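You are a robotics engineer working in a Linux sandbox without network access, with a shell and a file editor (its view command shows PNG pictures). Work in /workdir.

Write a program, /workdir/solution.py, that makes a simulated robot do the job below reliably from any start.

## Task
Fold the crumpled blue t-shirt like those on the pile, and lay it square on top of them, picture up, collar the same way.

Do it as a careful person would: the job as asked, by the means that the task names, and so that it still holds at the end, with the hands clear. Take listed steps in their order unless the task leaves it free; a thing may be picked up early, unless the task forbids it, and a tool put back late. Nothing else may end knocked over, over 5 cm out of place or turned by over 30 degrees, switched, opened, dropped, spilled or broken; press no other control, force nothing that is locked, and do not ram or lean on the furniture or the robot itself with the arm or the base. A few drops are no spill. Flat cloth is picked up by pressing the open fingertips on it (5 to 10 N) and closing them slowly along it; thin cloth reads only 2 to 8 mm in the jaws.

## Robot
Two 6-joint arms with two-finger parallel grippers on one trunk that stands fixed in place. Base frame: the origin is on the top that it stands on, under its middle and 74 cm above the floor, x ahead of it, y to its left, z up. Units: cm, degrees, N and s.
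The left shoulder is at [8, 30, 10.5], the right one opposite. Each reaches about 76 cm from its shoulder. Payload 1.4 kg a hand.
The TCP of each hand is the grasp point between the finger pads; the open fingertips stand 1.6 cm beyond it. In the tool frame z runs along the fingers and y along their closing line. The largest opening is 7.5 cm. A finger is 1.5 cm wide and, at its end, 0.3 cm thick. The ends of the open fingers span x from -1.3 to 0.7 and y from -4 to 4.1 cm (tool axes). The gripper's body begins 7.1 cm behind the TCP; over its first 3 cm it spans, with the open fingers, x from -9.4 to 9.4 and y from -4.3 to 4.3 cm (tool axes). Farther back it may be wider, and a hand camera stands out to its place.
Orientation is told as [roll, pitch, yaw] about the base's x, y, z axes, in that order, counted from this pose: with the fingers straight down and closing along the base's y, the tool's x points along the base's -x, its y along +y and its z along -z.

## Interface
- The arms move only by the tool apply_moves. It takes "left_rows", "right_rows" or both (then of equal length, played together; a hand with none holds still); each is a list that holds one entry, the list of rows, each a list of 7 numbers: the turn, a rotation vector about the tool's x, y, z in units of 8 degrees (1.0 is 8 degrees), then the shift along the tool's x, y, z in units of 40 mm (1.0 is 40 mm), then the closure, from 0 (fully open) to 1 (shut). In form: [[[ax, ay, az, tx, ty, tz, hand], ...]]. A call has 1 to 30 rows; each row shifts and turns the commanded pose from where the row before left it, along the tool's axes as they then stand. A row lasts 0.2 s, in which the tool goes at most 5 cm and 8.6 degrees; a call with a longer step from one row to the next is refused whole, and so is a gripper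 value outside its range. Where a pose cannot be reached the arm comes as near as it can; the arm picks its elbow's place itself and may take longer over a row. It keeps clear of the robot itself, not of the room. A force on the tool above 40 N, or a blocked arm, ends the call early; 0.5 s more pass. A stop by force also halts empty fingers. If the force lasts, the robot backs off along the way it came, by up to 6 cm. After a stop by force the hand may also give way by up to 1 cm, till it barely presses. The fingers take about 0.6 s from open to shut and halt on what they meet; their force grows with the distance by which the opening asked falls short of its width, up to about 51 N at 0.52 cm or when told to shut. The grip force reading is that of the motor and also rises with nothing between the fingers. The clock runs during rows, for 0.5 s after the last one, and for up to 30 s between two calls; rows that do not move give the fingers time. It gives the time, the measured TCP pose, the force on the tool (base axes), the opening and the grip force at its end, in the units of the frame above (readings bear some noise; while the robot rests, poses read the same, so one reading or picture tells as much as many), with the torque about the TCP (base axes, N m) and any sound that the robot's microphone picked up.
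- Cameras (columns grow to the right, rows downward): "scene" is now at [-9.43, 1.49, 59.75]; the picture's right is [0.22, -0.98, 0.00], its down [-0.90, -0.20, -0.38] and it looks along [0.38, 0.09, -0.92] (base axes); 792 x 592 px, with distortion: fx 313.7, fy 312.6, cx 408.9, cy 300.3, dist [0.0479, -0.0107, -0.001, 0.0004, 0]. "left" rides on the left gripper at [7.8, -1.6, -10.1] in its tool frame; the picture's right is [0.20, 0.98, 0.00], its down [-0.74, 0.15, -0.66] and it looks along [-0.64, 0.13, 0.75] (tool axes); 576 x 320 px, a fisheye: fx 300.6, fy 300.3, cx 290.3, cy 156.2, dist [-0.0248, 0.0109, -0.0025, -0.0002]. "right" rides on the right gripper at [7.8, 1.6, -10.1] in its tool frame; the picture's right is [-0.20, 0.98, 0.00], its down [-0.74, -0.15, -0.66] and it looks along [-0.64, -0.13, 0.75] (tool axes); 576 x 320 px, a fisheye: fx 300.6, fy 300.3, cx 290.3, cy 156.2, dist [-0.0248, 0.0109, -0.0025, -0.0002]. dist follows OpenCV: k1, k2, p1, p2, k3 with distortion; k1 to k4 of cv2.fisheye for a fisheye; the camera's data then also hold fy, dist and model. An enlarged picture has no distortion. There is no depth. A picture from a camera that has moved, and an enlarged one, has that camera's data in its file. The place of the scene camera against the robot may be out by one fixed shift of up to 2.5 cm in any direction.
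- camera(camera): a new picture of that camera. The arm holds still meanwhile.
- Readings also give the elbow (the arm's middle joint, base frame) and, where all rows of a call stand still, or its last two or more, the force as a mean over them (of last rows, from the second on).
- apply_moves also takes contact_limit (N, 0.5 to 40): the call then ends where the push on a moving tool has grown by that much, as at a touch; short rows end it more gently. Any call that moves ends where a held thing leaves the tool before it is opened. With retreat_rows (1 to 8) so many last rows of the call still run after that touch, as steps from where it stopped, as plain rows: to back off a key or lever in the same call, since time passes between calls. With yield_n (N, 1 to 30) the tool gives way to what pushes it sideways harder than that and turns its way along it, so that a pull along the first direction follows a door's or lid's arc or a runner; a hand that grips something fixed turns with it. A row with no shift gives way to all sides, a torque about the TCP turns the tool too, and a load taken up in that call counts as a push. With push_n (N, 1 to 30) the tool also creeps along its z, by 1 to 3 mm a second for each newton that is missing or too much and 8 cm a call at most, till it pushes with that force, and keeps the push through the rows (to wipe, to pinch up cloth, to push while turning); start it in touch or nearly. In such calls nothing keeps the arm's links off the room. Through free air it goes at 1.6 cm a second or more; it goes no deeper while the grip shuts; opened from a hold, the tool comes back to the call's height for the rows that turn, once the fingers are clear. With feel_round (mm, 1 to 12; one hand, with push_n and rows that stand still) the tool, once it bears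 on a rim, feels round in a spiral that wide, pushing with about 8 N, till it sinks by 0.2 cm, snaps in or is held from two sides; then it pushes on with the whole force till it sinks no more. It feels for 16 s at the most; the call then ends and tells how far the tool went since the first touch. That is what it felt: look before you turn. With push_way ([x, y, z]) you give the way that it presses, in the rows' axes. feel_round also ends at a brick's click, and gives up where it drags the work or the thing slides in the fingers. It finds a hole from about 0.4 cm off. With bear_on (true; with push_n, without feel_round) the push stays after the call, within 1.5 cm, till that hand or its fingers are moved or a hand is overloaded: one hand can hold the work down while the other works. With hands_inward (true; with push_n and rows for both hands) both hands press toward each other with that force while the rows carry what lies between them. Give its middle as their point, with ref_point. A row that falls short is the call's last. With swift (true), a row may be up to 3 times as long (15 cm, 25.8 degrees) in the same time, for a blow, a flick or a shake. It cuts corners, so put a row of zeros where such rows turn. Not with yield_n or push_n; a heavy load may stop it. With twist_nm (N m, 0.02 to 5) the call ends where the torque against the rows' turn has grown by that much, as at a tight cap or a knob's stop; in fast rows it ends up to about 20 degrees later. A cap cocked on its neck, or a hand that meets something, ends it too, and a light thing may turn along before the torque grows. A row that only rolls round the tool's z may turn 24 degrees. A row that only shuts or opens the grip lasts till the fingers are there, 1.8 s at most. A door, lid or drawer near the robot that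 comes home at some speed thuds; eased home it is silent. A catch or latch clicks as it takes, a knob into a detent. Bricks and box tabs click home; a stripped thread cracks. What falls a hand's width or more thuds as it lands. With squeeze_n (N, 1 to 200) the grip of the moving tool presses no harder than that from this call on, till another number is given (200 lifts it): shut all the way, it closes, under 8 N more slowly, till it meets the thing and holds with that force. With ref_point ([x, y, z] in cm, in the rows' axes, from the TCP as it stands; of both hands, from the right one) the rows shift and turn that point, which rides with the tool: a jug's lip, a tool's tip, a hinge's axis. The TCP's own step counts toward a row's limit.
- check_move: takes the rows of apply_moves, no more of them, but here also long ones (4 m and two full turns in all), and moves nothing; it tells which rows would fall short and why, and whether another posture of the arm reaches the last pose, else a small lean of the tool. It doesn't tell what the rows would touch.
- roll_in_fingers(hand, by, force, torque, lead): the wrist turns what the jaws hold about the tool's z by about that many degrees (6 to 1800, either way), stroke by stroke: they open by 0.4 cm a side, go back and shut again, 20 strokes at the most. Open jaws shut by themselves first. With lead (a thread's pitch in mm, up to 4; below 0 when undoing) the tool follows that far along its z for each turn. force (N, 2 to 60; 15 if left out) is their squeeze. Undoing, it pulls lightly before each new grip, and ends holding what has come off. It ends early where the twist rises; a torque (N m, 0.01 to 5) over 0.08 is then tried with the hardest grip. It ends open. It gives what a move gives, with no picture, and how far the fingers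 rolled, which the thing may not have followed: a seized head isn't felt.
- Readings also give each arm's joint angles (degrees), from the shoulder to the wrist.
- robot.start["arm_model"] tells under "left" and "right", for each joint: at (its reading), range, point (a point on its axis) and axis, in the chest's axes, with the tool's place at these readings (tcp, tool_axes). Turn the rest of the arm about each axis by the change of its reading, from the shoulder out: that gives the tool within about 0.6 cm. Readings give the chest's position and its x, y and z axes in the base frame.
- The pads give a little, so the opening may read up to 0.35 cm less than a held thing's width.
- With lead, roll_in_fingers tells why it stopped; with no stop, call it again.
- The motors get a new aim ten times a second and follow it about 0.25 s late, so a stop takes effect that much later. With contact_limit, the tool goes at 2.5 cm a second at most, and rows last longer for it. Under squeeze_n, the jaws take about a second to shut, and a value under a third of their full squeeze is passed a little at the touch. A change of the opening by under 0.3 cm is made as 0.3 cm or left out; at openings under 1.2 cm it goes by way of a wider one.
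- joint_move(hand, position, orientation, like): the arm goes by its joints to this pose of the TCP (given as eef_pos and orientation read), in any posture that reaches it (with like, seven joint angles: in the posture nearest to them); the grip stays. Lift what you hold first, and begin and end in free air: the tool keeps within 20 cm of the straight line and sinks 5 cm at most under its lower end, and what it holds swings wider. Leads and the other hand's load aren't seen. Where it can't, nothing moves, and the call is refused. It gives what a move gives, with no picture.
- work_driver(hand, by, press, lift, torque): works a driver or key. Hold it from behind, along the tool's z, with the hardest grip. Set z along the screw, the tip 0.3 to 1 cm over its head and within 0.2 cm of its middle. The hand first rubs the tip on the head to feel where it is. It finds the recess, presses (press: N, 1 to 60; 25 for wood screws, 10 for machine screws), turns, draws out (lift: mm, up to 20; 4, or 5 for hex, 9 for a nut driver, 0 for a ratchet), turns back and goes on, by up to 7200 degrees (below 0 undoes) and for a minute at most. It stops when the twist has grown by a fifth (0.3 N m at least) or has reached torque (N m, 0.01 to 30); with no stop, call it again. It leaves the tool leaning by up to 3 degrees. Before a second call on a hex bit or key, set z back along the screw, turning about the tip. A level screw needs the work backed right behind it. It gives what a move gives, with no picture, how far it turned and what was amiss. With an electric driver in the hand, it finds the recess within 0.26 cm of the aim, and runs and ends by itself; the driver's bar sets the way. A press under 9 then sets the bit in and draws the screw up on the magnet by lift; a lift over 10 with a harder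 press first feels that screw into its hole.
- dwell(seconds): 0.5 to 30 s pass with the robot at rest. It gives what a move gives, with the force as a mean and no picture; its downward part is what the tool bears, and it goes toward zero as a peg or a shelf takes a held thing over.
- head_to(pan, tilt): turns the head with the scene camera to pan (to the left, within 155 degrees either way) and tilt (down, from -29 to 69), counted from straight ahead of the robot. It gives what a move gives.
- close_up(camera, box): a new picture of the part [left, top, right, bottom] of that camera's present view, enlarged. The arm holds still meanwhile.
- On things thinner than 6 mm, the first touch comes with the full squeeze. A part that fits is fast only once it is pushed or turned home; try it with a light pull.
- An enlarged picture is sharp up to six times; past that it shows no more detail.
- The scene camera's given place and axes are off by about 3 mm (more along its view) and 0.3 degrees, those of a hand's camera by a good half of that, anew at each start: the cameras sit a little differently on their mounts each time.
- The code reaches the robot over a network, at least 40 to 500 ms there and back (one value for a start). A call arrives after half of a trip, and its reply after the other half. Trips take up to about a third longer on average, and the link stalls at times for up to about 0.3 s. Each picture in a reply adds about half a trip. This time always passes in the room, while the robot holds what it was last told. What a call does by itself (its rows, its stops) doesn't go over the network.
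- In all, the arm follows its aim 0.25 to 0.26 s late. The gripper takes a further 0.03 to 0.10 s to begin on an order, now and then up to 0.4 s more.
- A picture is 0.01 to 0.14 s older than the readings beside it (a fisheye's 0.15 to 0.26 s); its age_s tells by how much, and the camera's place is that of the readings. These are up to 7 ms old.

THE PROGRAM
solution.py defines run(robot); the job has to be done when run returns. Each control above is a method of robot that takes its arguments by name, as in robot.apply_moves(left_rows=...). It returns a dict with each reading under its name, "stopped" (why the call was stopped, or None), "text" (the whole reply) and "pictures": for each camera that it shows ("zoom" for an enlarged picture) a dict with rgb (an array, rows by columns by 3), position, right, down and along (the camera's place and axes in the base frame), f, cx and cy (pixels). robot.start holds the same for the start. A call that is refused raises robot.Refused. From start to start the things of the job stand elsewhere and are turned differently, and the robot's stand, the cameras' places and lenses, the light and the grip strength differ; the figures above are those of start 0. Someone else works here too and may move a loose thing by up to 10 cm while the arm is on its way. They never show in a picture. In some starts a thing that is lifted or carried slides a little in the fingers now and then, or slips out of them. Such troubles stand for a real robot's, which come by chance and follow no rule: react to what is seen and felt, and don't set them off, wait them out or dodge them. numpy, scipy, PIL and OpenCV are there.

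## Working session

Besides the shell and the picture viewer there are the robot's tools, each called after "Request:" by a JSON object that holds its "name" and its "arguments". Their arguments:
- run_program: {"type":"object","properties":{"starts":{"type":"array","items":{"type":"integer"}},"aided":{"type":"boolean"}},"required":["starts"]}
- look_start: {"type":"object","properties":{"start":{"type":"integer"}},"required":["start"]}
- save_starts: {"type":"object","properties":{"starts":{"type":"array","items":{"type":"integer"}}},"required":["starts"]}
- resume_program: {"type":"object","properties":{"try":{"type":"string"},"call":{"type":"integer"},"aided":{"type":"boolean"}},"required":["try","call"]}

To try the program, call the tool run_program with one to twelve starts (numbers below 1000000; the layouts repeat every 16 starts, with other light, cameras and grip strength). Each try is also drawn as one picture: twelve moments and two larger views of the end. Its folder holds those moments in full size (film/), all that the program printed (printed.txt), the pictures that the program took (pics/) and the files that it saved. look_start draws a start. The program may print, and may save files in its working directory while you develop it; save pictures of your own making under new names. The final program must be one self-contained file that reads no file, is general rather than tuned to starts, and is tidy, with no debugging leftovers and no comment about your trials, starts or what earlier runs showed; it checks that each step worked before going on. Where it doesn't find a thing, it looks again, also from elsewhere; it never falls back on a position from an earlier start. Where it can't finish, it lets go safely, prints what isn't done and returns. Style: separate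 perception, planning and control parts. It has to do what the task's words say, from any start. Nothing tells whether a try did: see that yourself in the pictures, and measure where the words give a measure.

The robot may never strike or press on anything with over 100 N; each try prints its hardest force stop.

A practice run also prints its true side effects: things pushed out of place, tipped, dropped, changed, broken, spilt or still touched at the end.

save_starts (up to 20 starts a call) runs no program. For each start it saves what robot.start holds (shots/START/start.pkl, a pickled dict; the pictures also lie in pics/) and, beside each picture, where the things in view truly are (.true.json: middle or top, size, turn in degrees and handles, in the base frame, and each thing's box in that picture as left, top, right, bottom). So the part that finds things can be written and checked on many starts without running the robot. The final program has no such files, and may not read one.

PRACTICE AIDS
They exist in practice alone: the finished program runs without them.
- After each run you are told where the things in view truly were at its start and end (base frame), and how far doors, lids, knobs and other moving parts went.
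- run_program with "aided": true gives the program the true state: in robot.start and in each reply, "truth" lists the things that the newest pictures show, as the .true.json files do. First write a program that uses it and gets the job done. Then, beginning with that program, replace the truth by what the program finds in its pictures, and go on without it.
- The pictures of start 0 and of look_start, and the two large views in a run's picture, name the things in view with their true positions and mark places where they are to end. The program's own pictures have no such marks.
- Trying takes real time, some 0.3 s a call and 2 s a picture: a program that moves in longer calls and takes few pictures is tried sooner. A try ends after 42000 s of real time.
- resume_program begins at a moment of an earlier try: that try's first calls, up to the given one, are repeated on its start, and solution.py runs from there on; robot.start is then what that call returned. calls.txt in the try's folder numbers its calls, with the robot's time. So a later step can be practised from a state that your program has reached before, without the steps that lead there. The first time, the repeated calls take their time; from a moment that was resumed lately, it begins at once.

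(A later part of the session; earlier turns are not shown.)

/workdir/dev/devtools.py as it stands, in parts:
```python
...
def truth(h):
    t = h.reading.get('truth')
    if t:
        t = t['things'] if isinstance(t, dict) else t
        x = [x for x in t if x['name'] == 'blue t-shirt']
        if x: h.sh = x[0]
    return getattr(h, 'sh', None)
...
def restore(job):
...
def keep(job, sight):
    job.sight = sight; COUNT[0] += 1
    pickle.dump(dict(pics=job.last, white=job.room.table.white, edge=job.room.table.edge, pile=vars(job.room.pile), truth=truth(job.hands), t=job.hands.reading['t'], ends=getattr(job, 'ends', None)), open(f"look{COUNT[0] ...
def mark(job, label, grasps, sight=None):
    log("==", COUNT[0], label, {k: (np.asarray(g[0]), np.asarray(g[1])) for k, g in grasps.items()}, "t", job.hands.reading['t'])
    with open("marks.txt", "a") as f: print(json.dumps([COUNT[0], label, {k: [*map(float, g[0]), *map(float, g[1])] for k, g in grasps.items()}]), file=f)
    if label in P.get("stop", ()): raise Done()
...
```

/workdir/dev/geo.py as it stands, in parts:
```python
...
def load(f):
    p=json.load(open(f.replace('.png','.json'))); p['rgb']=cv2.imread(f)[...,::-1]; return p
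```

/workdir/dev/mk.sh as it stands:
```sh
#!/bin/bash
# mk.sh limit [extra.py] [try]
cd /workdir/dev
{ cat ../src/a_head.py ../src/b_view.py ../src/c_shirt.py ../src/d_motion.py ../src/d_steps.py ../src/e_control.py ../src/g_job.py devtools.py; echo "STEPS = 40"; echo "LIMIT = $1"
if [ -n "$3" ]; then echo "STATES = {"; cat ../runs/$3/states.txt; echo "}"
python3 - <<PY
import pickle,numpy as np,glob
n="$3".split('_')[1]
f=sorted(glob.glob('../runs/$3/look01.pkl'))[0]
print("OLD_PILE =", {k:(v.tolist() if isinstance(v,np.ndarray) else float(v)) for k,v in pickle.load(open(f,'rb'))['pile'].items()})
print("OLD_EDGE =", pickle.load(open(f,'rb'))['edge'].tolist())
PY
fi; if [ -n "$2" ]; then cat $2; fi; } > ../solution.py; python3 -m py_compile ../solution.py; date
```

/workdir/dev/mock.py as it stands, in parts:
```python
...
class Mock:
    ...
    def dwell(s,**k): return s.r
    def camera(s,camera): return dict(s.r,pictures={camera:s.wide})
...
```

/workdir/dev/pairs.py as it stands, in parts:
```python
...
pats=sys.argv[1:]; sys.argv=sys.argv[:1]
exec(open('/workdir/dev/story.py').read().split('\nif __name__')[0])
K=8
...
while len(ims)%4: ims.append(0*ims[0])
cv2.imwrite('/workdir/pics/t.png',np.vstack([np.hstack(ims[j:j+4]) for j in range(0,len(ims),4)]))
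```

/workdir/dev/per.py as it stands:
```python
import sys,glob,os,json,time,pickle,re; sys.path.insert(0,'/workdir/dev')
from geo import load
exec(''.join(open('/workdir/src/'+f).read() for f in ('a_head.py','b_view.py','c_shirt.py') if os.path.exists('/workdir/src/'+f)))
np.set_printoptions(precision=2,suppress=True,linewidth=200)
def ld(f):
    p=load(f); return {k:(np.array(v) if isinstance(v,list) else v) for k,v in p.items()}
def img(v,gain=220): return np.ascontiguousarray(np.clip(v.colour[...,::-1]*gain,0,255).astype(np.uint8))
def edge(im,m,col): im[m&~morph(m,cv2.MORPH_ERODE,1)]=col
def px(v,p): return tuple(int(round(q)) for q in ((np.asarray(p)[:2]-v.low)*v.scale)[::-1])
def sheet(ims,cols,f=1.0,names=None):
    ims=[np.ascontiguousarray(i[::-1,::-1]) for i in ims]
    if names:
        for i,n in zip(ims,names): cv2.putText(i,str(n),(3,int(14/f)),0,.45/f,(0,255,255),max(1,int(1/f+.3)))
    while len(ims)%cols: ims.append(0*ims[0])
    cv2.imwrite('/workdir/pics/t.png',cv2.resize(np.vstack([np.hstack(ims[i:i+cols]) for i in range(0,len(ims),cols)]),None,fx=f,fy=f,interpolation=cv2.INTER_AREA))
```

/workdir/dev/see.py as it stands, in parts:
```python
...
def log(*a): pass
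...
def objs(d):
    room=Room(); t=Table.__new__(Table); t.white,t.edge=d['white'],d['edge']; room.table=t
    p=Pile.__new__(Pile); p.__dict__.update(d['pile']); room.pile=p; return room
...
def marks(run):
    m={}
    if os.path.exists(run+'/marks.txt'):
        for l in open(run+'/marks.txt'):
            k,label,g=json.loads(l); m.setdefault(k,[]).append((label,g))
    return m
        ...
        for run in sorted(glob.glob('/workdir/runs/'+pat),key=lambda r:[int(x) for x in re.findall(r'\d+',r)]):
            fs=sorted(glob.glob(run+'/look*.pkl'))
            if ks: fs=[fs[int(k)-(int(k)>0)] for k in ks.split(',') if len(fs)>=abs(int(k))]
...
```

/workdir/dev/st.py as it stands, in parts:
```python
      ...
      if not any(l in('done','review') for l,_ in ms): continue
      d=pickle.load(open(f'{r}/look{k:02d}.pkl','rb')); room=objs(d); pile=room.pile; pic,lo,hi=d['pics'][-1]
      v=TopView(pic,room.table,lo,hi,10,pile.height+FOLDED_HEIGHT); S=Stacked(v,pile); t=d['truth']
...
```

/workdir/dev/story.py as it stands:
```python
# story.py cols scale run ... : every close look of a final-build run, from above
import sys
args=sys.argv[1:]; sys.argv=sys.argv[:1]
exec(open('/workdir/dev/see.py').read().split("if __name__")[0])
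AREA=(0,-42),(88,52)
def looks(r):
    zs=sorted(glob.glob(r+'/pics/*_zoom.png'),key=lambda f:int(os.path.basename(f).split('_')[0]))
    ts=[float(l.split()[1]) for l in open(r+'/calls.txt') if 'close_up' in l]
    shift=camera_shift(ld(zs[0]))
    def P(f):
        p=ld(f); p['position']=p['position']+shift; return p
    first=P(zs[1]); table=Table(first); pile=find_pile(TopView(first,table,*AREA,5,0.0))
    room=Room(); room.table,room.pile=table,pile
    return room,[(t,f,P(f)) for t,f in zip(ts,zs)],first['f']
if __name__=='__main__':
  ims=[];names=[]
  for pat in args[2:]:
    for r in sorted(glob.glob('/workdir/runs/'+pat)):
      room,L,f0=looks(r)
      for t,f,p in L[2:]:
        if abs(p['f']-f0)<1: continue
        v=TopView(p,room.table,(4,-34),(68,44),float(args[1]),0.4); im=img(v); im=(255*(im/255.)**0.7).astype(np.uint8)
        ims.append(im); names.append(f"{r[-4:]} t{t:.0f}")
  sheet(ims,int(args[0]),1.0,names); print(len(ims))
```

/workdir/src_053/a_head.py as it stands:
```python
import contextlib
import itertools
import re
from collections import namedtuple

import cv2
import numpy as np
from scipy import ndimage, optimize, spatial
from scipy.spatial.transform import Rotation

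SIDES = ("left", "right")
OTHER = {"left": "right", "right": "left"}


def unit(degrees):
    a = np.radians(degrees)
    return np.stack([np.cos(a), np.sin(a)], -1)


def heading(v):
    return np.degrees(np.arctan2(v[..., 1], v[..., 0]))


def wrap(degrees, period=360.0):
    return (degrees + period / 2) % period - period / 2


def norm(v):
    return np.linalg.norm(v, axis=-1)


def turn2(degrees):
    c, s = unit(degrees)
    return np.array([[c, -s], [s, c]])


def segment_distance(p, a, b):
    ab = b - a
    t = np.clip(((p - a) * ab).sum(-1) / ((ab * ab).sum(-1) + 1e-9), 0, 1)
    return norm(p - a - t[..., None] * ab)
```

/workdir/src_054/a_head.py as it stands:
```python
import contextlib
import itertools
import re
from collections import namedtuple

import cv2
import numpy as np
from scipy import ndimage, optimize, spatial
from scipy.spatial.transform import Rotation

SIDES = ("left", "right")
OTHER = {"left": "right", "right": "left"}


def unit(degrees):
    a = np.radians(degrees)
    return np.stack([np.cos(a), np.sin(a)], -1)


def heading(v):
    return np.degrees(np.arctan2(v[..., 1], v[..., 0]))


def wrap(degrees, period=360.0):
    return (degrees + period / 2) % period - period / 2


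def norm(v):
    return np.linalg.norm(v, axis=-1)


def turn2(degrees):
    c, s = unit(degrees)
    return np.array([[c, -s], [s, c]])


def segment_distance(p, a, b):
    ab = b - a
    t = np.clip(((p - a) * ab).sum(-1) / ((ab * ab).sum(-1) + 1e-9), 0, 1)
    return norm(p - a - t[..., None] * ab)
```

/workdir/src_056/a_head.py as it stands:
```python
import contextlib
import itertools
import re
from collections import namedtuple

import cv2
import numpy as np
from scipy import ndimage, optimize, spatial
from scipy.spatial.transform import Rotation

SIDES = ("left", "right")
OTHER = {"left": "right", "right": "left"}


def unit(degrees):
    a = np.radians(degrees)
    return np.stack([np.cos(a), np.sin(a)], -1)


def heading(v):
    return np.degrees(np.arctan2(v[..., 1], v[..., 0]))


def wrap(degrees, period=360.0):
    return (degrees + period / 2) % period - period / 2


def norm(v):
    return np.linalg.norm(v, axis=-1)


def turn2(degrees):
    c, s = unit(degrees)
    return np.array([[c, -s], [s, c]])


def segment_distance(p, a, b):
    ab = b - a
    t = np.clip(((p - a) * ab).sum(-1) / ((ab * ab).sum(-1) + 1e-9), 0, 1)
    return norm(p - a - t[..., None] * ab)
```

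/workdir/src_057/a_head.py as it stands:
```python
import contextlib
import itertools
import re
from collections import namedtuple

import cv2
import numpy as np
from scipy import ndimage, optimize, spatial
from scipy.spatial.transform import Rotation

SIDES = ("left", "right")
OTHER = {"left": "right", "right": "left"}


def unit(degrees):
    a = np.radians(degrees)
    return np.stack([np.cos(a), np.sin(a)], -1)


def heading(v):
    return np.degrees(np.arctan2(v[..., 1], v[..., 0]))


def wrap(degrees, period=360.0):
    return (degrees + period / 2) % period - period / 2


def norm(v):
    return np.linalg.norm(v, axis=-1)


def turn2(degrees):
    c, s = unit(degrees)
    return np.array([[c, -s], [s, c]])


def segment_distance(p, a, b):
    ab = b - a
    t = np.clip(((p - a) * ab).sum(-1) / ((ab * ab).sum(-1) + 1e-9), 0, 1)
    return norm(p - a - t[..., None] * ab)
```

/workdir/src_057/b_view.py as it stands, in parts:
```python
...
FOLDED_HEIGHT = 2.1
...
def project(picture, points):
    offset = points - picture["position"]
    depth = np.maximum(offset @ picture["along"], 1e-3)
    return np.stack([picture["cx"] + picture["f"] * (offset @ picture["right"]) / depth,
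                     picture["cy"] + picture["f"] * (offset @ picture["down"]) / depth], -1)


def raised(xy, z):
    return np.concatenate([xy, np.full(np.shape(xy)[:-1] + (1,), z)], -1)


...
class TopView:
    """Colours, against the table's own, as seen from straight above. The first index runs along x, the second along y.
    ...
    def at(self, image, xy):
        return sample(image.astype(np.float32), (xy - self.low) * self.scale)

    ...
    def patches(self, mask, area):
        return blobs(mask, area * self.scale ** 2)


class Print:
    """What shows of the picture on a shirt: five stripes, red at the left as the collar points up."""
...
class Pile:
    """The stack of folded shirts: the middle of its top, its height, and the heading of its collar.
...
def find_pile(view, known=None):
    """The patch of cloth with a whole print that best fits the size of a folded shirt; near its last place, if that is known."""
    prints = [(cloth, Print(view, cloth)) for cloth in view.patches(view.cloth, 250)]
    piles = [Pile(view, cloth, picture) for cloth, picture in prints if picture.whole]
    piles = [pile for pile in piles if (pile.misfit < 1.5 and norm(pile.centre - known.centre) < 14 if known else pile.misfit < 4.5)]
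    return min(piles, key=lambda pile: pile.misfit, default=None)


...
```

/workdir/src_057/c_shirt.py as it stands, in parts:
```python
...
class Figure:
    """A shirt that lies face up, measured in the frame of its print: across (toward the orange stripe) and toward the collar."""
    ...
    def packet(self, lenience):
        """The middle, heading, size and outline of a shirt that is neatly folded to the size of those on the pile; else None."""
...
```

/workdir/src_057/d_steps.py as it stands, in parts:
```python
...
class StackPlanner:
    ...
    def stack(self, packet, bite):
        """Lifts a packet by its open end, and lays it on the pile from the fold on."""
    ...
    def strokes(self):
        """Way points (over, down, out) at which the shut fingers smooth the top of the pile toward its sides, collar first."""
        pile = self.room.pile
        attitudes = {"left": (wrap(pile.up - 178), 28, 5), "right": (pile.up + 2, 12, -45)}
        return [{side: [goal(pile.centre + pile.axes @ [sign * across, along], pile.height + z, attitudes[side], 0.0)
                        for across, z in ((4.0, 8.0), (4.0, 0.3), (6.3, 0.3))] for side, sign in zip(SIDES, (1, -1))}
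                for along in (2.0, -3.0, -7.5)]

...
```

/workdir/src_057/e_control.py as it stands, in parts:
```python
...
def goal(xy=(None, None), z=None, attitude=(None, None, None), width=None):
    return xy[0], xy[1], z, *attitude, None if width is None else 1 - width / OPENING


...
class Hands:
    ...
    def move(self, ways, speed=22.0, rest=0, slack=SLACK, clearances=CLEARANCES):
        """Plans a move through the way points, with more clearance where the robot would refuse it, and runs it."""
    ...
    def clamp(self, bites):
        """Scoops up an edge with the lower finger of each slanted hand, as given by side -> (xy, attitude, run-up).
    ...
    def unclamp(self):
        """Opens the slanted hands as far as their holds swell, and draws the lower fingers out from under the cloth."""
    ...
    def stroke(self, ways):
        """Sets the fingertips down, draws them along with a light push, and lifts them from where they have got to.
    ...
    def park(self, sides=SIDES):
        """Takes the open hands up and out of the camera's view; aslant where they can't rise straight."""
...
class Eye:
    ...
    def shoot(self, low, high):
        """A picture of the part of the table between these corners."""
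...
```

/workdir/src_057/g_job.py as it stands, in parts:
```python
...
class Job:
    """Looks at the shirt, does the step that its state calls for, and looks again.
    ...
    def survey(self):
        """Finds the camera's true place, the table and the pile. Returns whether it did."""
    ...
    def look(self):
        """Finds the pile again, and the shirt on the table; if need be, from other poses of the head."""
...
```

```bash
cd /workdir; sed -n 1008,1250p solution.py; sed -n 913,935p solution.py
```

```text
class Hands:
    """Moves the arms along planned paths and keeps track of their commanded poses."""

    SCOOP, RAKE = 7.0, 2.2
    SCOOP_PRESS = {"left": 0.9, "right": 0.45}
    UNCLAMP_PATHS = {"left": ((0.7, 0, 1.5), (1.6, 0, 3), (3.2, 0.1, 3), (4.5, 0.6, 3), (6.5, 1.0, 3)),
                     "right": ((0, 0.2, 1.5), (0, 0.5, 3), (0.5, 0.7, 3.5), (3.5, 0.8, 3.5), (5.5, 1.5, 3.5))}

    def __init__(self, robot, planner):
        self.robot, self.planner, self.reading, self.pose = robot, planner, robot.start, {}
        self.astray = True
        for side in SIDES:
            self.adopt_reading(side, 1 - self.width(side) / OPENING)

    def position(self, side):
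        return self.reading[side + "_eef_pos"] + self.rotation(side).apply([0, 0, -TIP])

    def lag(self, side):
        return self.pose[side][:3] - self.position(side)

    def rotation(self, side):
        return Rotation.from_euler("xyz", self.reading[side + "_orientation"], degrees=True)

    def width(self, side):
        return self.reading[side + "_gripper_width"]

    def holds(self, side):
        return 0.08 < self.width(side) < 2.5 and self.pose[side][6] > 0.95

    def confirm(self, sides=SIDES):
        for side in sides:
            if not self.holds(side):
                raise Setback(f"the {side} hand holds nothing")

    def adopt_reading(self, side, grip):
        yaw, tilt, lean = self.rotation(side).as_euler("ZXY", degrees=True)
        azimuth = self.planner.azimuth(side, self.position(side))
        self.pose[side] = np.r_[self.position(side), azimuth + wrap(yaw - azimuth), -lean, tilt, np.clip(grip, 0, 1)]

    def rows(self, side, path):
        """The rows that lead from the commanded pose through these poses."""
        poses = np.vstack([self.pose[side], path])
        axes = tool_axes(poses[:, 3:6])
        back = axes[:-1].swapaxes(1, 2)
        turns = Rotation.from_matrix(back @ axes[1:]).as_rotvec(degrees=True) / 8
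        shifts = np.einsum("kij,kj->ki", back, np.diff(poses[:, :3] - TIP * axes[:, :, 2], axis=0)) / 4
        return [np.column_stack([turns, shifts, np.clip(poses[1:, 6], 0, 1)]).tolist()]

    def play(self, paths):
        """Runs one pose per row, and goes on after a row that fell only a little short."""
        done, count = 0, len(next(iter(paths.values())))
        while done < count:
            part = {side: path[done:done + 30] for side, path in paths.items()}
            self.reading = ask(self.robot, "apply_moves", **{side + "_rows": self.rows(side, path) for side, path in part.items()})
            short = np.array(re.findall(r"row (\d+): [^;]*; short by ([\d.]+) cm and ([\d.]+) deg", self.reading["text"]),
                             float).reshape(-1, 3)
            done += int(short[:, 0].min(initial=min(30, count - done)))
            self.pose.update({side: np.array(path[done - 1]) for side, path in paths.items()})
            self.astray = self.astray or len(short) > 0 or bool(self.reading["stopped"])
            if self.reading["stopped"] or (short[:, 1:] > [1.5, 9.0]).any():
                for side in paths:
                    lost = f"({side} hand): the held thing left" in self.reading["text"]
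                    self.adopt_reading(side, min(self.pose[side][6], 0.9 if lost else 1.0))
                raise Setback(self.reading["stopped"] or "a pose was out of reach")

    def reachable(self, paths):
        count = len(next(iter(paths.values())))
        picks = np.linspace(0, count - 1, min(count, 30)).round().astype(int)
        reply = ask(self.robot, "check_move", **{side + "_rows": self.rows(side, path[picks]) for side, path in paths.items()})
        return "fall short" not in reply["text"]

    def move(self, ways, speed=22.0, rest=0, slack=SLACK, clearances=CLEARANCES):
        """Plans a move through the way points, with more clearance where the robot would refuse it, and runs it."""
        for clearance in clearances:
            paths = self.planner.plan(self.pose, ways, speed, clearance, slack)
            if self.reachable(paths):
                break
        self.play({side: np.vstack([path] + [path[-1:]] * rest) for side, path in paths.items()})

    @staticmethod
    @contextlib.contextmanager
    def slips_allowed():
        """Goes on after a call that ended because cloth slid out of the closing fingers."""
        try:
            yield
        except Setback as setback:
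            if "left the tool" not in str(setback):
                raise

    def pinch(self, grasps, width, thinnest):
        """Presses the open fingertips on the cloth at side -> (xy, attitude) and closes them along it. Returns the places held.

        A hand that catches less than its thinnest hold tries again: harder, wider and a little nearer to the other hand."""
        places, middle, sides = {}, np.mean([xy for xy, _ in grasps.values()], 0), list(grasps)
        for effort in range(3):
            for side in sides:
                xy = grasps[side][0]
                places[side] = xy + 0.7 * effort * (middle - xy) / max(norm(middle - xy), 20.0)
            goals = {side: goal(places[side], self.pressing_level(side, places[side]) - 0.4 * effort, grasps[side][1],
                                min(width + 0.8 * effort, 7.2)) for side in sides}
            with self.slips_allowed():
                if effort:
                    self.unpinch(sides, width)
                self.press_and_close(goals, 3.4 if effort else 9.5)
                sides = [side for side in sides if not self.holds(side) or (effort < 2 and self.width(side) < thinnest.get(side, 0))]
            if not sides:
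                return places
        raise Setback("the fingers caught no cloth")

    def unpinch(self, sides, width):
        """Opens the fingers along the cloth, which smooths it again."""
        self.play({side: np.array([[*self.pose[side][:2], self.pose[side][2] + 0.2 + 0.05 * k, *self.pose[side][3:6],
                                    1 - k / 4 * width / OPENING] for k in range(1, 5)]) for side in sides})

    def pressing_level(self, side, xy):
        return self.planner.room.floor(xy) + self.planner.sag(side, xy)

    def press_and_close(self, goals, height):
        for clearance in CLEARANCES:
            pressed = self.planner.settle(self.pose, goals, clearance)
            self.move({side: [pose + [0, 0, rise, 0, 0, 0, 0] for rise in (height, 3.4)] for side, pose in pressed.items()})
            turning = int(max(norm(pose[3:6] - self.pose[side][3:6]) for side, pose in pressed.items()) / 6)
            paths = {side: np.tile(pose, (10, 1)) for side, pose in pressed.items()}
            for side, path in paths.items():
                path[:, :2] += 0.6 * np.clip(self.lag(side)[:2], -0.8, 0.8)
                path[:, 2] += 1.6, 0.7, 0.2, 0.1, 0, -0.1, 0, -0.1, 0, 0.1
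                path[3:9, 6], path[9, 6] = np.linspace(path[0, 6], 1, 6), 1
                paths[side] = np.vstack([np.linspace(self.pose[side], path[0], turning + 2)[1:-1], path])
            if self.reachable(paths):
                break
        self.play(paths)

    @staticmethod
    def on_lower_tip(tip, attitude, width):
        """The pose at which the lower fingertip of a slanted hand is at this place."""
        closing = tool_axes(np.asarray(attitude, float))[:, 1]
        return np.r_[tip + closing * np.sign(closing[2]) * width / 2, attitude, 1 - width / OPENING]

    def clamp(self, bites):
        """Scoops up an edge with the lower finger of each slanted hand, as given by side -> (xy, attitude, run-up).

        The fingers first feel the table, so that they can slide on it with only a light push."""
        levels = {side: self.pressing_level(side, bite[0]) for side, bite in bites.items()}

        def pose(side, attitude, behind, rise):
            xy, wished, _ = bites[side]
            return self.on_lower_tip(raised(xy - behind * unit(wished[0] - 90), levels[side] + rise), attitude,
                                     min(self.SCOOP, self.RAKE * behind))

        def slide(steps):
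            self.play({side: np.array([pose(side, self.pose[side][3:6], *step) for step in steps[side]]) for side in SIDES})

        self.move({side: [pose(side, attitude, run_up, rise) for rise in (9.5, 3.0)] for side, (_, attitude, run_up) in bites.items()},
                  clearances=CLEARANCES[1:])
        slide({side: [(bite[2], rise) for rise in (2.2, 1.2, 0.4, 0.0)] for side, bite in bites.items()})
        for side in SIDES:
            levels[side] += np.clip(-self.lag(side)[2] - self.SCOOP_PRESS[side], -0.3, 1.5)
        with self.slips_allowed():
            slide({side: [(behind, 0.0) for behind in (*np.linspace(bite[2], 3.2, 7), 2.6, 2.0, 1.4, 0.9, 0.6)]
                   + [(0.35, 0.05), (0.15, 0.1)] for side, bite in bites.items()})
        slide(dict.fromkeys(SIDES, [(0.0, 0.2), (0.0, 0.25)]))

    def unclamp(self):
        """Opens the slanted hands as far as their holds swell, and draws the lower fingers out from under the cloth."""
        ways = {}
        for side, pose in self.pose.items():
            wider = np.clip(5 * self.width(side) / self.UNCLAMP_PATHS[side][-1][2], 1, 1.8)
            ways[side] = [tuple(self.on_lower_tip(pose[:3] + raised(behind * unit(pose[3] + 90), rise), pose[3:6], wider * width))
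                          for behind, rise, width in self.UNCLAMP_PATHS[side]]
        self.move(ways, speed=5)

    def stroke(self, ways):
        """Sets the fingertips down, draws them along with a light push, and lifts them from where they have got to.

        An arm that stays too high is asked lower."""
        self.move({side: way[:1] for side, way in ways.items()}, speed=16)
        self.move({side: way[1:2] for side, way in ways.items()}, speed=10)
        deeper = {side: [0, 0, np.clip(-self.lag(side)[2] - 1.0, 0, 1.3), 0, 0, 0, 0] for side in ways}
        self.move({side: [tuple(np.subtract(point, deeper[side])) for point in way[1:]] for side, way in ways.items()}, speed=4)
        self.move({side: [goal(self.position(side), z) for z in (self.position(side)[2], way[0][2] + 1)]
                   for side, way in ways.items()}, speed=12)

    def span(self):
        return norm(self.position("left") - self.position("right"))

    def stretch(self, most):
        """Moves the hands apart in steps till the cloth between them is taut, or they are so far apart."""
        while True:
            span = self.pose["left"][:3] - self.pose["right"][:3]
            step, before = min(3.0, most - norm(span)), self.span()
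            if step < 1.5:
                return
            shift = np.r_[span / norm(span) * step / 4, np.zeros(4)]
            self.play({"left": self.pose["left"] + [shift, 2 * shift], "right": self.pose["right"] - [shift, 2 * shift]})
            after = self.span()
            if norm(span) + step - after > 3.0 and after - before < 0.6 * step:
                self.play({"left": self.pose["left"] - [shift], "right": self.pose["right"] + [shift]})
                return

    def lower(self, sides):
        """Brings what the hands hold down to the table, well inside of its edge."""
        room, ways = self.planner.room, {}
        for side in sides:
            xy = self.pose[side][:2] - max(0, 12 - room.table.margin(self.pose[side][:2])) * room.table.edge[:2]
            ways[side] = [goal(xy, min(self.pose[side][2], room.floor(xy) + 6))]
        with contextlib.suppress(Setback):
            self.move(ways, speed=14)

    def release(self, sides=SIDES, width=3.5, away=(0.0, 0.0)):
        """Opens the hands while they rise a little and draw away by this shift."""
        ways = {side: [(*self.pose[side][:3] + share * np.r_[away, 0.4], *self.pose[side][3:6],
                        min(self.pose[side][6], 1 - opening / OPENING))
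                       for share, opening in ((0.1, width / 2), (0.6, width), (1.0, width))] for side in sides}
        if any(away):
            self.move(ways, speed=4)
        else:
            self.play({side: np.array(way) for side, way in ways.items()})

    def park(self, sides=SIDES):
        """Takes the open hands up and out of the camera's view; aslant where they can't rise straight."""
        def ways(share):
            parked = {side: self.planner.parked(side) for side in sides}
            return {side: [goal(self.pose[side][:2] + share * (place[0] - self.pose[side][:2]),
                                max(self.pose[side][2], self.planner.room.floor(self.pose[side][:2]) + 9.5), width=4.0), goal(*place)]
                    for side, place in parked.items()}

        try:
            self.move(ways(0.0))
        except Setback:
            self.move(ways(0.5), speed=12)
        if self.astray:
            self.realign(sides)

    def realign(self, sides):
        """Sets the robot's commanded poses anew, after a move that was cut off."""
        with contextlib.suppress(Setback):
            for side in sides:
                axes = tool_axes(self.pose[side][3:6])
                self.reading = ask(self.robot, "joint_move", hand=side, position=(self.pose[side][:3] - TIP * axes[:, 2]).tolist(),
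                                   orientation=Rotation.from_matrix(axes * [-1, 1, -1]).as_euler("xyz", degrees=True).tolist())
            self.astray = len(sides) < len(SIDES)


class PushPlanner:
    """Plans the pushes with a fingertip on its foot that slide the pile to a goal. It moves nothing.

    Places and directions are complex numbers here. The pushes are told in the pile's frame, with 1 toward its collar."""

    HANDY_PLACE = np.array([54.0, 17.0]), 126.0
    GYRATION, REACH, LOST = 8.5, 71.5, 30.0
    CELL = np.array([2.0, 2.0, 6.0])

    def __init__(self, motion, centre, up):
        self.motion, self.room = motion, motion.room
        quarter, offset, self.length = np.array(list(itertools.product(range(4), (-6, -3, 0, 3, 6), (3, 6, 11)))).T
        lever = FOLDED_SIZE[1 - quarter % 2] / 2 - 1j * offset
        growth = np.exp(self.length * abs(lever) / (abs(lever) ** 2 + self.GYRATION ** 2))
        self.way, self.contact = 1j ** quarter, -lever * 1j ** quarter
        self.turn = 2 * np.arctan(np.tan(np.angle(lever) / 2) * growth) - np.angle(lever)
        self.goal = np.r_[centre, up]
        self.low = np.minimum(self.goal, self.state()) - 6 * self.CELL
        states = self.low + self.CELL * np.moveaxis(np.indices(((np.abs(self.goal - self.state()) / self.CELL) + 13).astype(int)), 0, -1)
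        self.costs, outcomes = self.stopping(states), self.outcomes(states)
        for _ in range(10):
            self.costs = ndimage.gaussian_filter(np.minimum(self.stopping(states), self.expected(*outcomes).min(-1)), 0.6)
```

```bash
cd /workdir; cat > dev/revset.py <<'EOF'
# revset.py : collects all review pictures (with table, pile, truth) into /tmp/revset.pkl
import sys
sys.argv=sys.argv[:1]
exec(open('/workdir/dev/story.py').read().split('\nif __name__')[0])
out=[]
for r in sorted(glob.glob('/workdir/runs/05[2-9]_*')+glob.glob('/workdir/runs/06*'),key=lambda r:[int(x) for x in re.findall(r'\d+',r)]):
    name=r.split('/')[-1].replace('_start','s')[1:]
    if os.path.exists(r+'/marks.txt'):
        for k,ms in marks(r).items():
            if not any(l in('done','review') for l,_ in ms): continue
            d=pickle.load(open(f'{r}/look{k:02d}.pkl','rb'))
            out.append(dict(name=f'{name}#{k}',white=d['white'],edge=d['edge'],pile=d['pile'],pic=d['pics'][-1][0],truth=d['truth'],t=d['t']))
    elif not glob.glob(r+'/look*.pkl') and len(glob.glob(r+'/pics/*_zoom.png'))>4:
        room,L,f0=looks(r); far=room.pile.centre[1]<0
        for k,(t,f,p) in enumerate(L):
            if k<2 or t-L[k-1][0]<50 or t-L[k-1][0]>90 or abs(p['f']-f0)<1: continue
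            wide=TopView(L[k-2][2],room.table,*AREA,5,0.0)
            room.pile=find_pile(wide,room.pile) or (far and next((q for q in [Pile(wide,c,Print(wide,c)) for c in wide.patches(wide.cloth,250) if Print(wide,c).whole] if q.centre[0]>45),None)) or room.pile
            c=project(p,raised(room.pile.centre,0.0))
            if norm(c-np.array(p['rgb'].shape[1::-1])/2)>130: continue
            out.append(dict(name=f'{name}t{t:.0f}',white=room.table.white,edge=room.table.edge,pile=dict(room.pile.__dict__),pic=p,truth=None,t=t))
pickle.dump(out,open('/tmp/revset.pkl','wb')); print(len(out),[o['name'] for o in out])
EOF
python3 dev/revset.py
cat > dev/rev1.py <<'EOF'
import sys
args=sys.argv[1:]; sys.argv=sys.argv[:1]
exec(open('/workdir/dev/see.py').read().split("if __name__")[0])
D=pickle.load(open('/tmp/revset.pkl','rb'))
def top_edge(view,pile,sign):
    across,along=sign*np.arange(5,16,0.1),np.arange(-7,8.1,0.25)
    xy=pile.centre+np.stack(np.meshgrid(across,along),-1)@pile.axes.T
    shade=np.log(view.at(view.colour[...,2],xy)+0.02); cloth=view.at(view.cloth,xy)>0.5; blue=view.at(view.blue,xy)>0.5
    shade=ndimage.gaussian_filter(shade,(0.7,0.7))
    drop=ndimage.maximum_filter1d(shade,7,axis=1,origin=3)-shade
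    clean=ndimage.minimum_filter1d(blue,9,axis=1,origin=4)
    hit=((drop>0.22)&clean)|~cloth; hit[:,:20]=False
    return along,np.abs(across)[hit.argmax(1)],drop
ims=[]; K=8
for d in D[int(args[0]):int(args[1])]:
    room=objs(d); pile=room.pile
    v=TopView(d['pic'],room.table,pile.centre-22,pile.centre+22,10,pile.height+FOLDED_HEIGHT)
    j,i=np.meshgrid(np.arange(30*K),np.arange(30*K)); loc=np.stack([(j/K-16),(15-i/K)],-1)
    im=np.stack([v.at(v.colour[...,c],pile.centre+loc@pile.axes.T) for c in (2,1,0)],-1); im=np.ascontiguousarray((255*np.clip(im*1.1,0,1)**0.75).astype(np.uint8))
    for sign in (-1,1):
        al,e,_=top_edge(v,pile,sign)
        for a,x in zip(al,e): cv2.circle(im,(int((16+sign*x)*K),int((15-a)*K)),1,(0,0,255),-1)
    cv2.putText(im,d['name'],(3,12),0,.45,(0,0,0),1); ims.append(im)
while len(ims)%8: ims.append(0*ims[0])
cv2.imwrite('/workdir/pics/t.png',np.vstack([np.hstack(ims[j:j+8]) for j in range(0,len(ims),8)]))
EOF
python3 dev/rev1.py 0 99
```

```text
49 ['53s81#11', '53s82#11', '53s84#11', '53s85#11', '53s86#11', '53s87#9', '53s88#11', '53s89#11', '53s90#11', '54s45#12', '54s92#12', '54s94#9', '54s95#11', '54s95#25', '54s97#11', '54s98#12', '54s99#11', '54s100#11', '56s101#13', '56s101#25', '56s102#28', '56s103#22', '56s106#13', '56s106#26', '56s112#9', '56s112#21', '56s114#13', '56s114#26', '56s317#12', '57s1002t295', '57s1002t1092', '57s1003t262', '57s1003t581', '57s1003t882', '57s1003t1189', '57s1004t253', '57s1004t728', '57s1004t1009', '57s1004t1294', '57s1005t342', '57s1005t1321', '57s1006t230', '57s1007t264', '57s1008t258', '57s1009t565', '57s1010t533', '57s1011t263', '57s1012t688', '57s1013t497']
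```

View /workdir/pics/t.png

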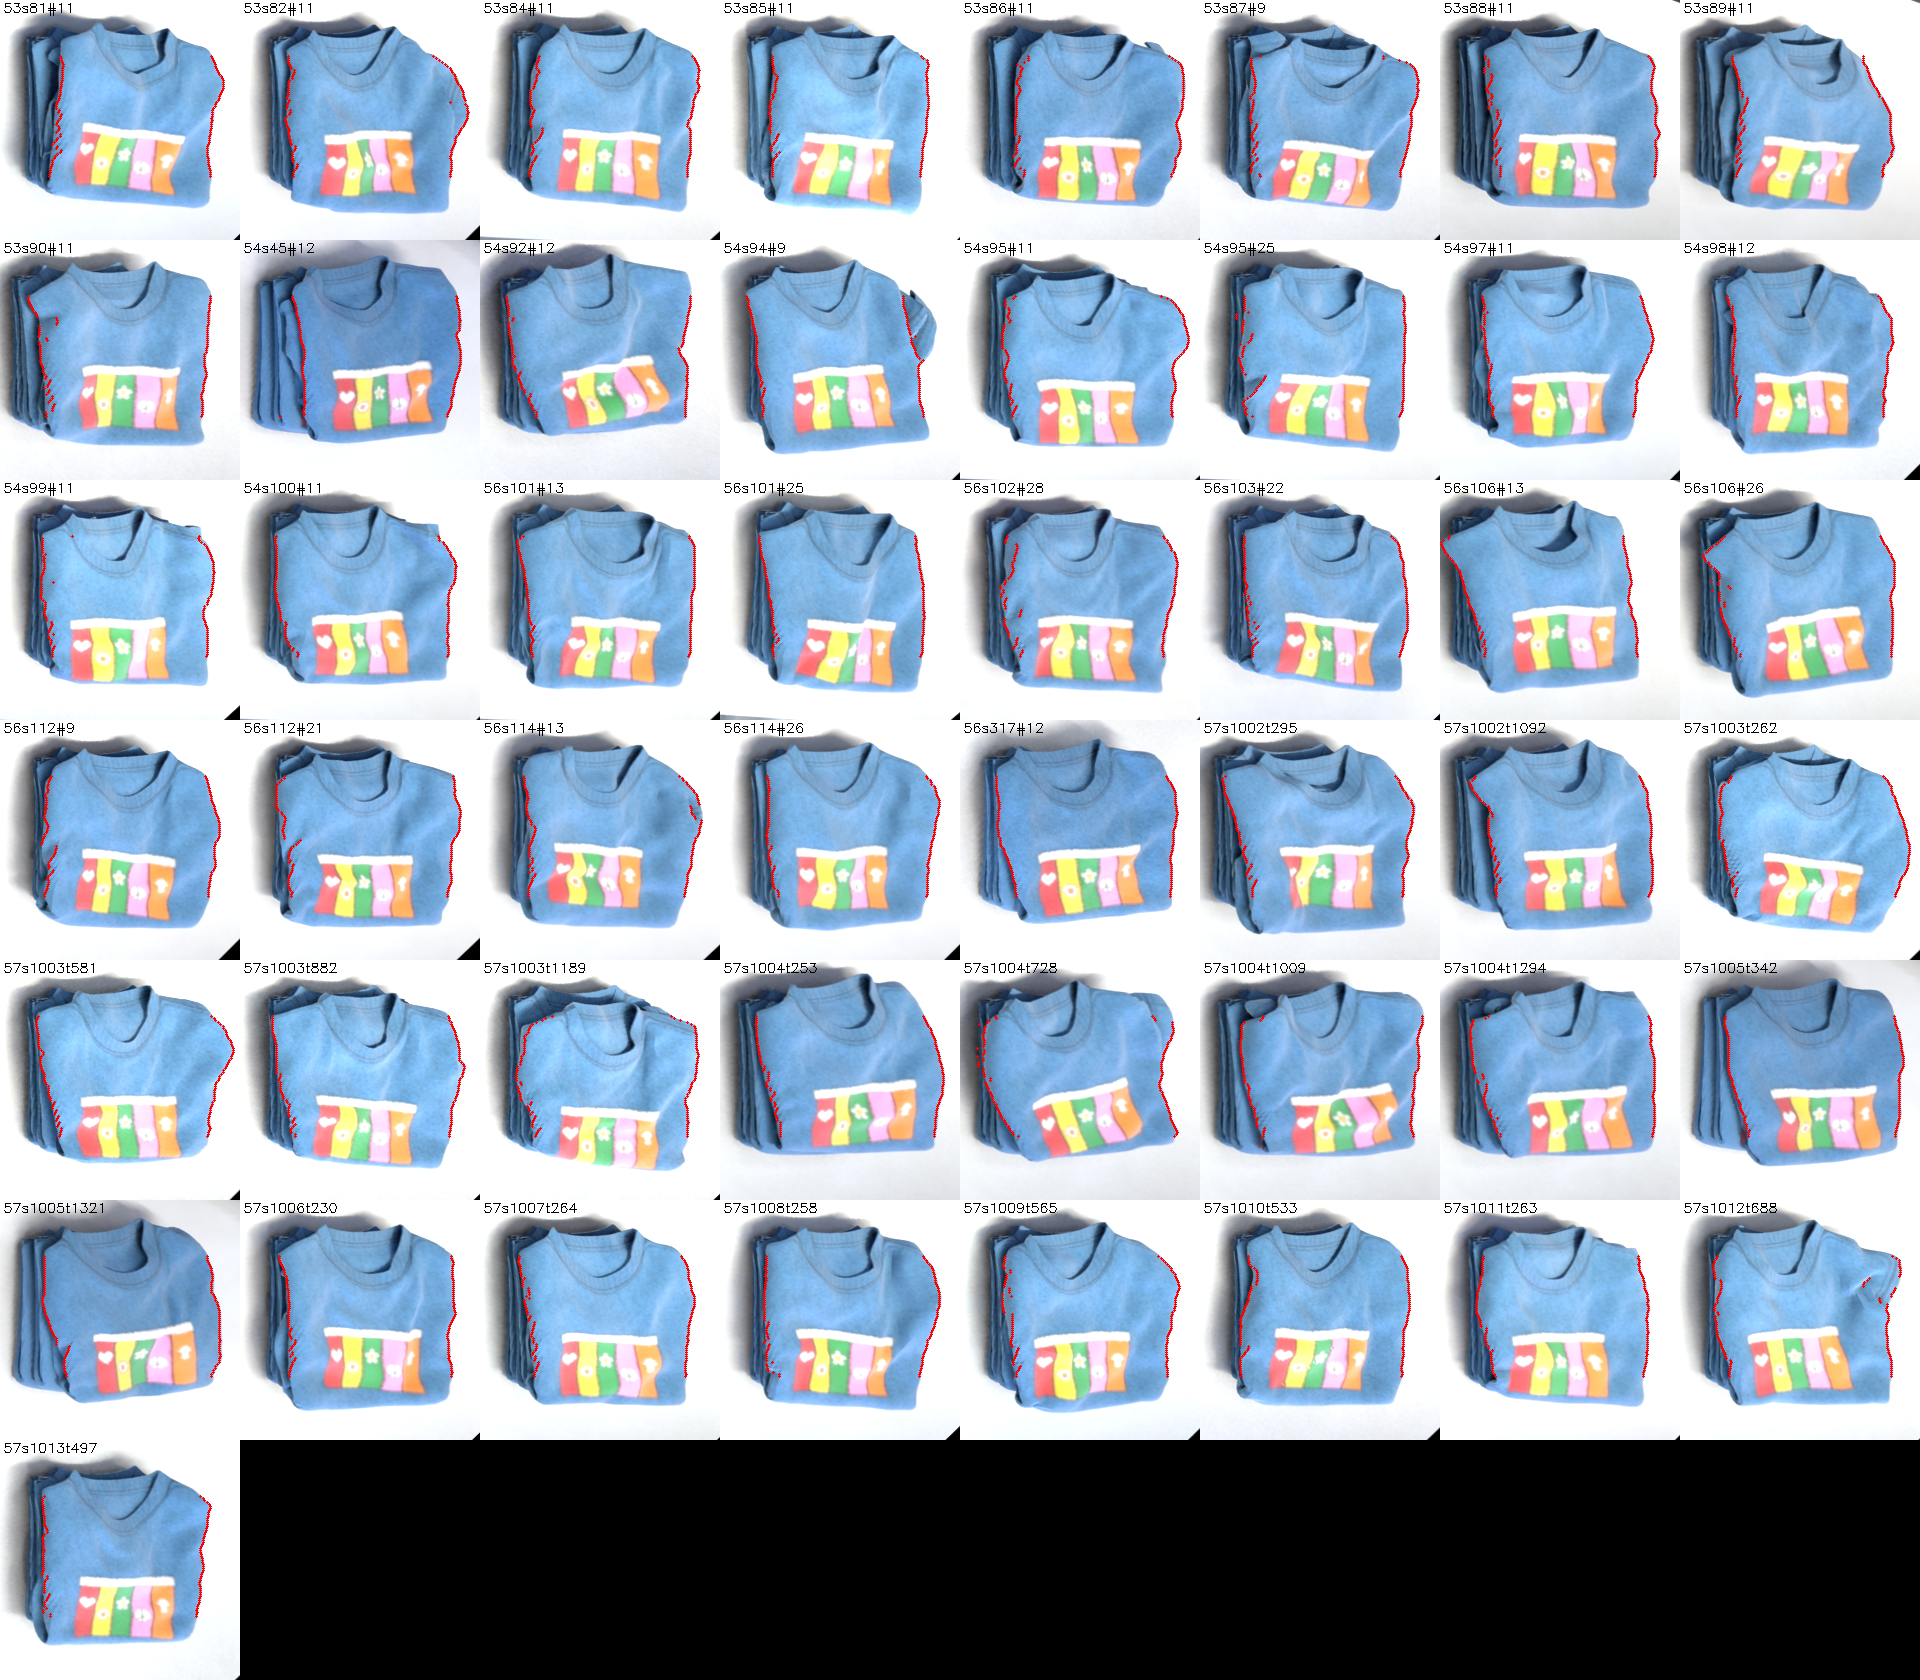

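```bash
cd /workdir; cat dev/devtools.py; grep -n "DEV" src/*.py | cut -c1-170; for s in 1002 1003 1004; do echo == $s; awk '$2>185 && $2<226' runs/057_start$s/calls.txt | grep -B2 close_up; done
```

```text
import time, json, pickle
np.set_printoptions(precision=1, suppress=True, linewidth=220)
T0 = time.time()
def log(*a):
    with open("log.txt", "a") as f: print(*a, file=f)
def truth(h):
    t = h.reading.get('truth')
    if t:
        t = t['things'] if isinstance(t, dict) else t
        x = [x for x in t if x['name'] == 'blue t-shirt']
        if x: h.sh = x[0]
    return getattr(h, 'sh', None)
def trace(h):
    import traceback
    a = h.reading
    names = [f.name for f in traceback.extract_stack()[:-2] if f.filename.endswith('solution.py')][-2:]
    L = f"[{'>'.join(names)}] t={a['t']} w={time.time()-T0:.0f} " + (f"STOP {a['stopped']} " if a['stopped'] else "")
    for k in SIDES:
        L += f"| {k[0]} {h.position(k)} e{h.position(k) - h.pose[k][:3]} a{h.pose[k][3:6].round().astype(int)} F{a[k + '_force'][2]} w{a[k + '_gripper_width']} "
    x = truth(h)
    t_ = h.reading.get('truth')
    if t_ and P.get("piles"): L += " PILE " + str([(q['centre'], q['yaw']) for q in (t_['things'] if isinstance(t_, dict) else t_) if q['name'].startswith('folded')])
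    if x: L += f"\n      H{x['own_corners'][:2]} S{x['own_corners'][2:]} N{x['neck']} open {x['lies_open']} top {x['top_z']} C{x['corners']}".replace(", ", ",")
    log(L)
    extra = [l for l in a["text"].split("\n") if not l.startswith(("t:", "left_", "right_", "chest", "head pan", "left joints allow", "right joints allow"))]
    if any(extra): log("   TEXT", extra, a.get("left_joint angles"), a.get("right_joint angles"))
    with open("states.txt", "a") as f: print(repr(str(a["t"])), ":", {k: h.pose[k].round(4).tolist() for k in SIDES}, ",", file=f)
def audit(h, paths):
    n = len(next(iter(paths.values())))
    tr = h.planner.trouble({k: paths.get(k, np.tile(h.pose[k], (n, 1))) for k in SIDES})
    if tr.max() > 0.6: log(f"   audit trouble {tr.max():.1f} at row {tr.argmax()} of {n}")
def restore(job):
    h = job.hands; st = globals().get("STATES", {})
    ts = [t for t in st if float(t) <= h.reading.get("t", 0) + 1e-6]
    if ts:
        t = max(ts, key=float)
        for k in SIDES:
            h.pose[k] = np.array(st[t][k])
            if globals().get("OLD_TCP"): h.pose[k][:3] += TIP * tool_axes(h.pose[k][3:6])[:, 2]
        log("state restored", t)
    if "OLD_PILE" in globals():
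        old = Pile.__new__(Pile); old.__dict__.update({k: np.array(v) if isinstance(v, list) else v for k, v in OLD_PILE.items()})
        real = find_pile
        globals()["find_pile"] = lambda view, known=None: real(view, known or old) or old
        init = Table.__init__
        def patched(self, picture): init(self, picture); self.edge = np.array(OLD_EDGE)
        Table.__init__ = patched
    shoot = job.eye.shoot
    def spy(low, high):
        job.last = getattr(job, 'last', [])[-1:] + [(shoot(low, high), low, high)]; return job.last[-1][0]
    job.eye.shoot = spy
COUNT = [0]
class Done(Exception): pass
run0 = run
def run(robot):
    try: run0(robot)
    except Done: pass
def keep(job, sight):
    job.sight = sight; COUNT[0] += 1
    pickle.dump(dict(pics=job.last, white=job.room.table.white, edge=job.room.table.edge, pile=vars(job.room.pile), truth=truth(job.hands), t=job.hands.reading['t'], ends=getattr(job, 'ends', None)), open(f"look{COUNT[0]:02d}.pkl", "wb"))
def mark(job, label, grasps, sight=None):
    log("==", COUNT[0], label, {k: (np.asarray(g[0]), np.asarray(g[1])) for k, g in grasps.items()}, "t", job.hands.reading['t'])
    with open("marks.txt", "a") as f: print(json.dumps([COUNT[0], label, {k: [*map(float, g[0]), *map(float, g[1])] for k, g in grasps.items()}]), file=f)
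    if label in P.get("stop", ()): raise Done()
def enough(job): return job.hands.reading['t'] - job.hands.robot.start.get('t', 0) > LIMIT

def snap(job):
    if P.get("snap", 1):
        xy = (job.hands.pose["left"][:2] + job.hands.pose["right"][:2]) / 2
        job.hands.robot.camera(camera="scene")
P = dict(snap=0, inspect=0)

def inspect(job):
    h, pile = job.hands, job.room.pile
    u, v = pile.axes.T
    t = truth(h)
    if t: log("RESULT corners", ((np.array(t["corners"])[:, :2] - pile.centre) @ pile.axes).tolist(), "top", t["top_z"], t)
    job.eye.shoot(pile.centre - 15, pile.centre + 15)
    if not P.get("inspect", 1): return
    try:
        h.move({"right": [goal(pile.centre - 19 * u - 4 * v, 9, (pile.up - 90, 35, 0), 7.5)]}); h.robot.camera(camera="right")
        h.move({"right": [goal(pile.centre - 22 * v - 6 * u, 12, (pile.up - 30, 25, 0))]}); h.robot.camera(camera="right")
        h.park(["right"])
        h.move({"left": [goal(pile.centre + 19 * v - 2 * u, 10, (pile.up - 175, 25, 0), 7.5)]}); h.robot.camera(camera="left")
        h.park(["left"])
    except Setback as e: log("inspect", e)
src/c_shirt.py:156:        log("   strip", np.array([self.near, self.far, hem, neck, sticking_out]))  # DEV
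src/c_shirt.py:174:        log("   packet", low, high, sticking_out, np.ptp(points[:, 0]), self.up)  # DEV
src/d_steps.py:266:        log("   handy", self.motion.trouble(settled), bend)  # DEV
src/d_steps.py:339:        log("   push", side, np.array([self.contact[costs.argmin()].real, self.contact[costs.argmin()].imag]), self.way[costs.argmin()].round(), length
src/e_control.py:82:            trace(self)  # DEV
src/e_control.py:94:        if "fall short" in reply["text"]: log("   CHECK", reply["text"])  # DEV
src/e_control.py:101:            audit(self, paths)  # DEV
src/e_control.py:267:                trace(self)  # DEV
src/g_job.py:40:                    log("   pile", self.room.pile.centre, self.room.pile.up, self.room.pile.height, self.room.pile.misfit)  # DEV
src/g_job.py:80:                keep(self, sight)  # DEV
src/g_job.py:134:        mark(self, "tail", grasps)  # DEV
src/g_job.py:135:        log("   trail", norm(sight.outline.points - held).max())  # DEV
src/g_job.py:156:            mark(self, "again", {})  # DEV
src/g_job.py:162:        mark(self, "held" if hem is None else "heldhem", {})  # DEV
src/g_job.py:163:        log("   depth", self.steps.depth(sight, ends).max(), hem)  # DEV
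src/g_job.py:191:        mark(self, "strip", grasps)  # DEV
src/g_job.py:207:        mark(self, "packet", clamps)  # DEV
src/g_job.py:239:        mark(self, "peel", grasps)  # DEV
src/g_job.py:242:        mark(self, "near", grasps)  # DEV
src/g_job.py:250:        self.eye.shoot(*self.AREA)  # DEV
src/g_job.py:252:        keep(self, None); mark(self, "review", {}); log("   fault", stacked.fault(0.7), vars(stacked), vars(stacked.print)); inspect(self)  # DEV
src/g_job.py:277:            mark(self, "tuck", grasps)  # DEV
src/g_job.py:288:            mark(self, "reopen", grasps)  # DEV
src/g_job.py:309:            mark(self, "hem", grasps)  # DEV
src/g_job.py:313:            mark(self, "apex", grasps)  # DEV
src/g_job.py:317:        mark(self, "sleeve" if laid_out else "loose", grasps)  # DEV
src/g_job.py:332:            if enough(self): mark(self, "end", {}); return  # DEV
src/g_job.py:339:                log("SETBACK", setback)  # DEV
src/g_job.py:361:    restore(job)  # DEV
== 1002
112 187.7 s check_move
113 192.1 s apply_moves
114 192.3 s close_up
115 192.7 s close_up
--
127 217.8 s check_move
128 221.9 s apply_moves
129 222.1 s close_up
130 222.5 s close_up
== 1003
117 195.8 s check_move
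118 199.7 s apply_moves
119 199.8 s close_up
120 200.2 s close_up
== 1004
114 187.2 s check_move
115 191.0 s apply_moves
116 191.1 s close_up
117 191.4 s close_up
```

```bash
cd /workdir; cat > dev/x_flap.py <<'EOF'
import types
def run(robot):
    real = find_pile
    def nearest(view, known=None):
        prints = [(cloth, Print(view, cloth)) for cloth in view.patches(view.cloth, 250)]
        piles = [Pile(view, cloth, picture) for cloth, picture in prints if picture.whole]
        return real(view, known) if known else max(piles, key=lambda p: p.centre[0])
    globals()["find_pile"] = nearest
    job = Job(robot); restore(job); h = job.hands
    job.survey(); job.stage = "packet"
    sight = job.look(); packet = Figure(sight).packet(1.5); pile = job.room.pile
    def shot(label):
        job.eye.shoot(pile.centre - 22, pile.centre + 22); h.reading = dict(h.reading, truth=robot.dwell(seconds=0.5).get("truth"))
        keep(job, None); mark(job, "review", {}); t = truth(h)
        if t: print(label, ((np.array(t["corners"])[:, :2] - pile.centre) @ pile.axes).round(1).tolist(), [c[2] for c in t["corners"]], "top", t["top_z"])
    t = truth(h); print("packet", ((np.array(t["corners"])[:, :2] - packet.centre) @ turn2(packet.up - 90)).round(1).tolist(), t["top_z"])
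    bite = job.stacking.bite(packet, 0)
    job.clamp(packet, bite)
    job.eye.shoot(packet.centre - 20, packet.centre + 20)
    lift, carry, lay = job.stacking.stack(packet, bite)
    h.move(lift, speed=12, rest=2); robot.camera(camera="right")
    h.move(carry, speed=16, rest=3)
    h.move(lay, speed=11, rest=2); shot("laid"); robot.camera(camera="right")
    h.unclamp(); robot.camera(camera="right")
    h.move({side: [goal(z=pile.height + 9)] for side in SIDES}, speed=12); h.park(); shot("unclamped")
    for ways in job.stacking.strokes():
        h.stroke(ways); h.move({side: [goal(z=pile.height + 13)] for side in SIDES}); h.park(); shot("stroked")
EOF
dev/mk.sh 900 x_flap.py
```

```text
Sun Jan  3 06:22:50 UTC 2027
```

Request:
{"name": "resume_program", "arguments": {"try": "057_start1002", "call": 128, "aided": true}}

```text
start 1002: the program ran to its end; ended at 340 s after 77 calls; force stops 0; side effects: none; picture: runs/058_start1002/film.png
truly, at the start (base frame, cm): blue t-shirt middle [30.0, 9.1, 2.4], its own corners (two of the hem, then the upper outer ends) [[28.1, 6.7, 0.1], [30.6, 7.1, 0.1], [32.6, 13.9, 0.1], [33.6, 1.6, 0.7]], the middle of its top edge [26.4, 13.9, 1.0], 23% lying open; folded blue t-shirt middle [53.3, 32.3, 3.1], turned 46.0 degrees; folded blue t-shirt middle [54.0, 32.8, 1.0], turned 44.0 degrees
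truly, at the end (base frame, cm): blue t-shirt middle [54.7, 31.3, 5.3], its own corners (two of the hem, then the upper outer ends) [[44.3, 31.4, 4.6], [54.2, 43.0, 4.8], [50.3, 35.0, 5.3], [52.0, 34.1, 4.7]], the middle of its top edge [46.4, 39.9, 4.3], 31% lying open; folded blue t-shirt middle [53.2, 32.3, 3.1], turned 46.0 degrees; folded blue t-shirt middle [53.9, 32.8, 1.0], turned 43.0 degrees
packet [[-10.8, 9.6], [-9.0, -10.7], [7.7, -10.4], [9.7, 9.1]] 4.8
laid [[7.9, 9.8], [-11.3, 6.1], [-7.5, -11.6], [10.5, -8.2]] [6.0, 5.3, 6.4, 5.5] top 9.7
unclamped [[9.1, 10.4], [-11.0, 8.2], [-7.5, -11.4], [10.5, -9.1]] [4.8, 4.5, 6.2, 5.8] top 8.1
stroked [[9.5, 10.0], [-10.8, 8.7], [-7.6, -11.3], [10.4, -9.5]] [4.8, 4.5, 6.1, 5.9] top 8.1
stroked [[9.5, 10.0], [-10.8, 8.5], [-7.7, -11.2], [10.4, -9.8]] [4.8, 4.4, 6.4, 5.9] top 8.1
stroked [[9.7, 9.8], [-10.8, 8.5], [-8.8, -11.2], [9.8, -10.4]] [4.9, 4.4, 5.3, 5.8] top 7.7
```

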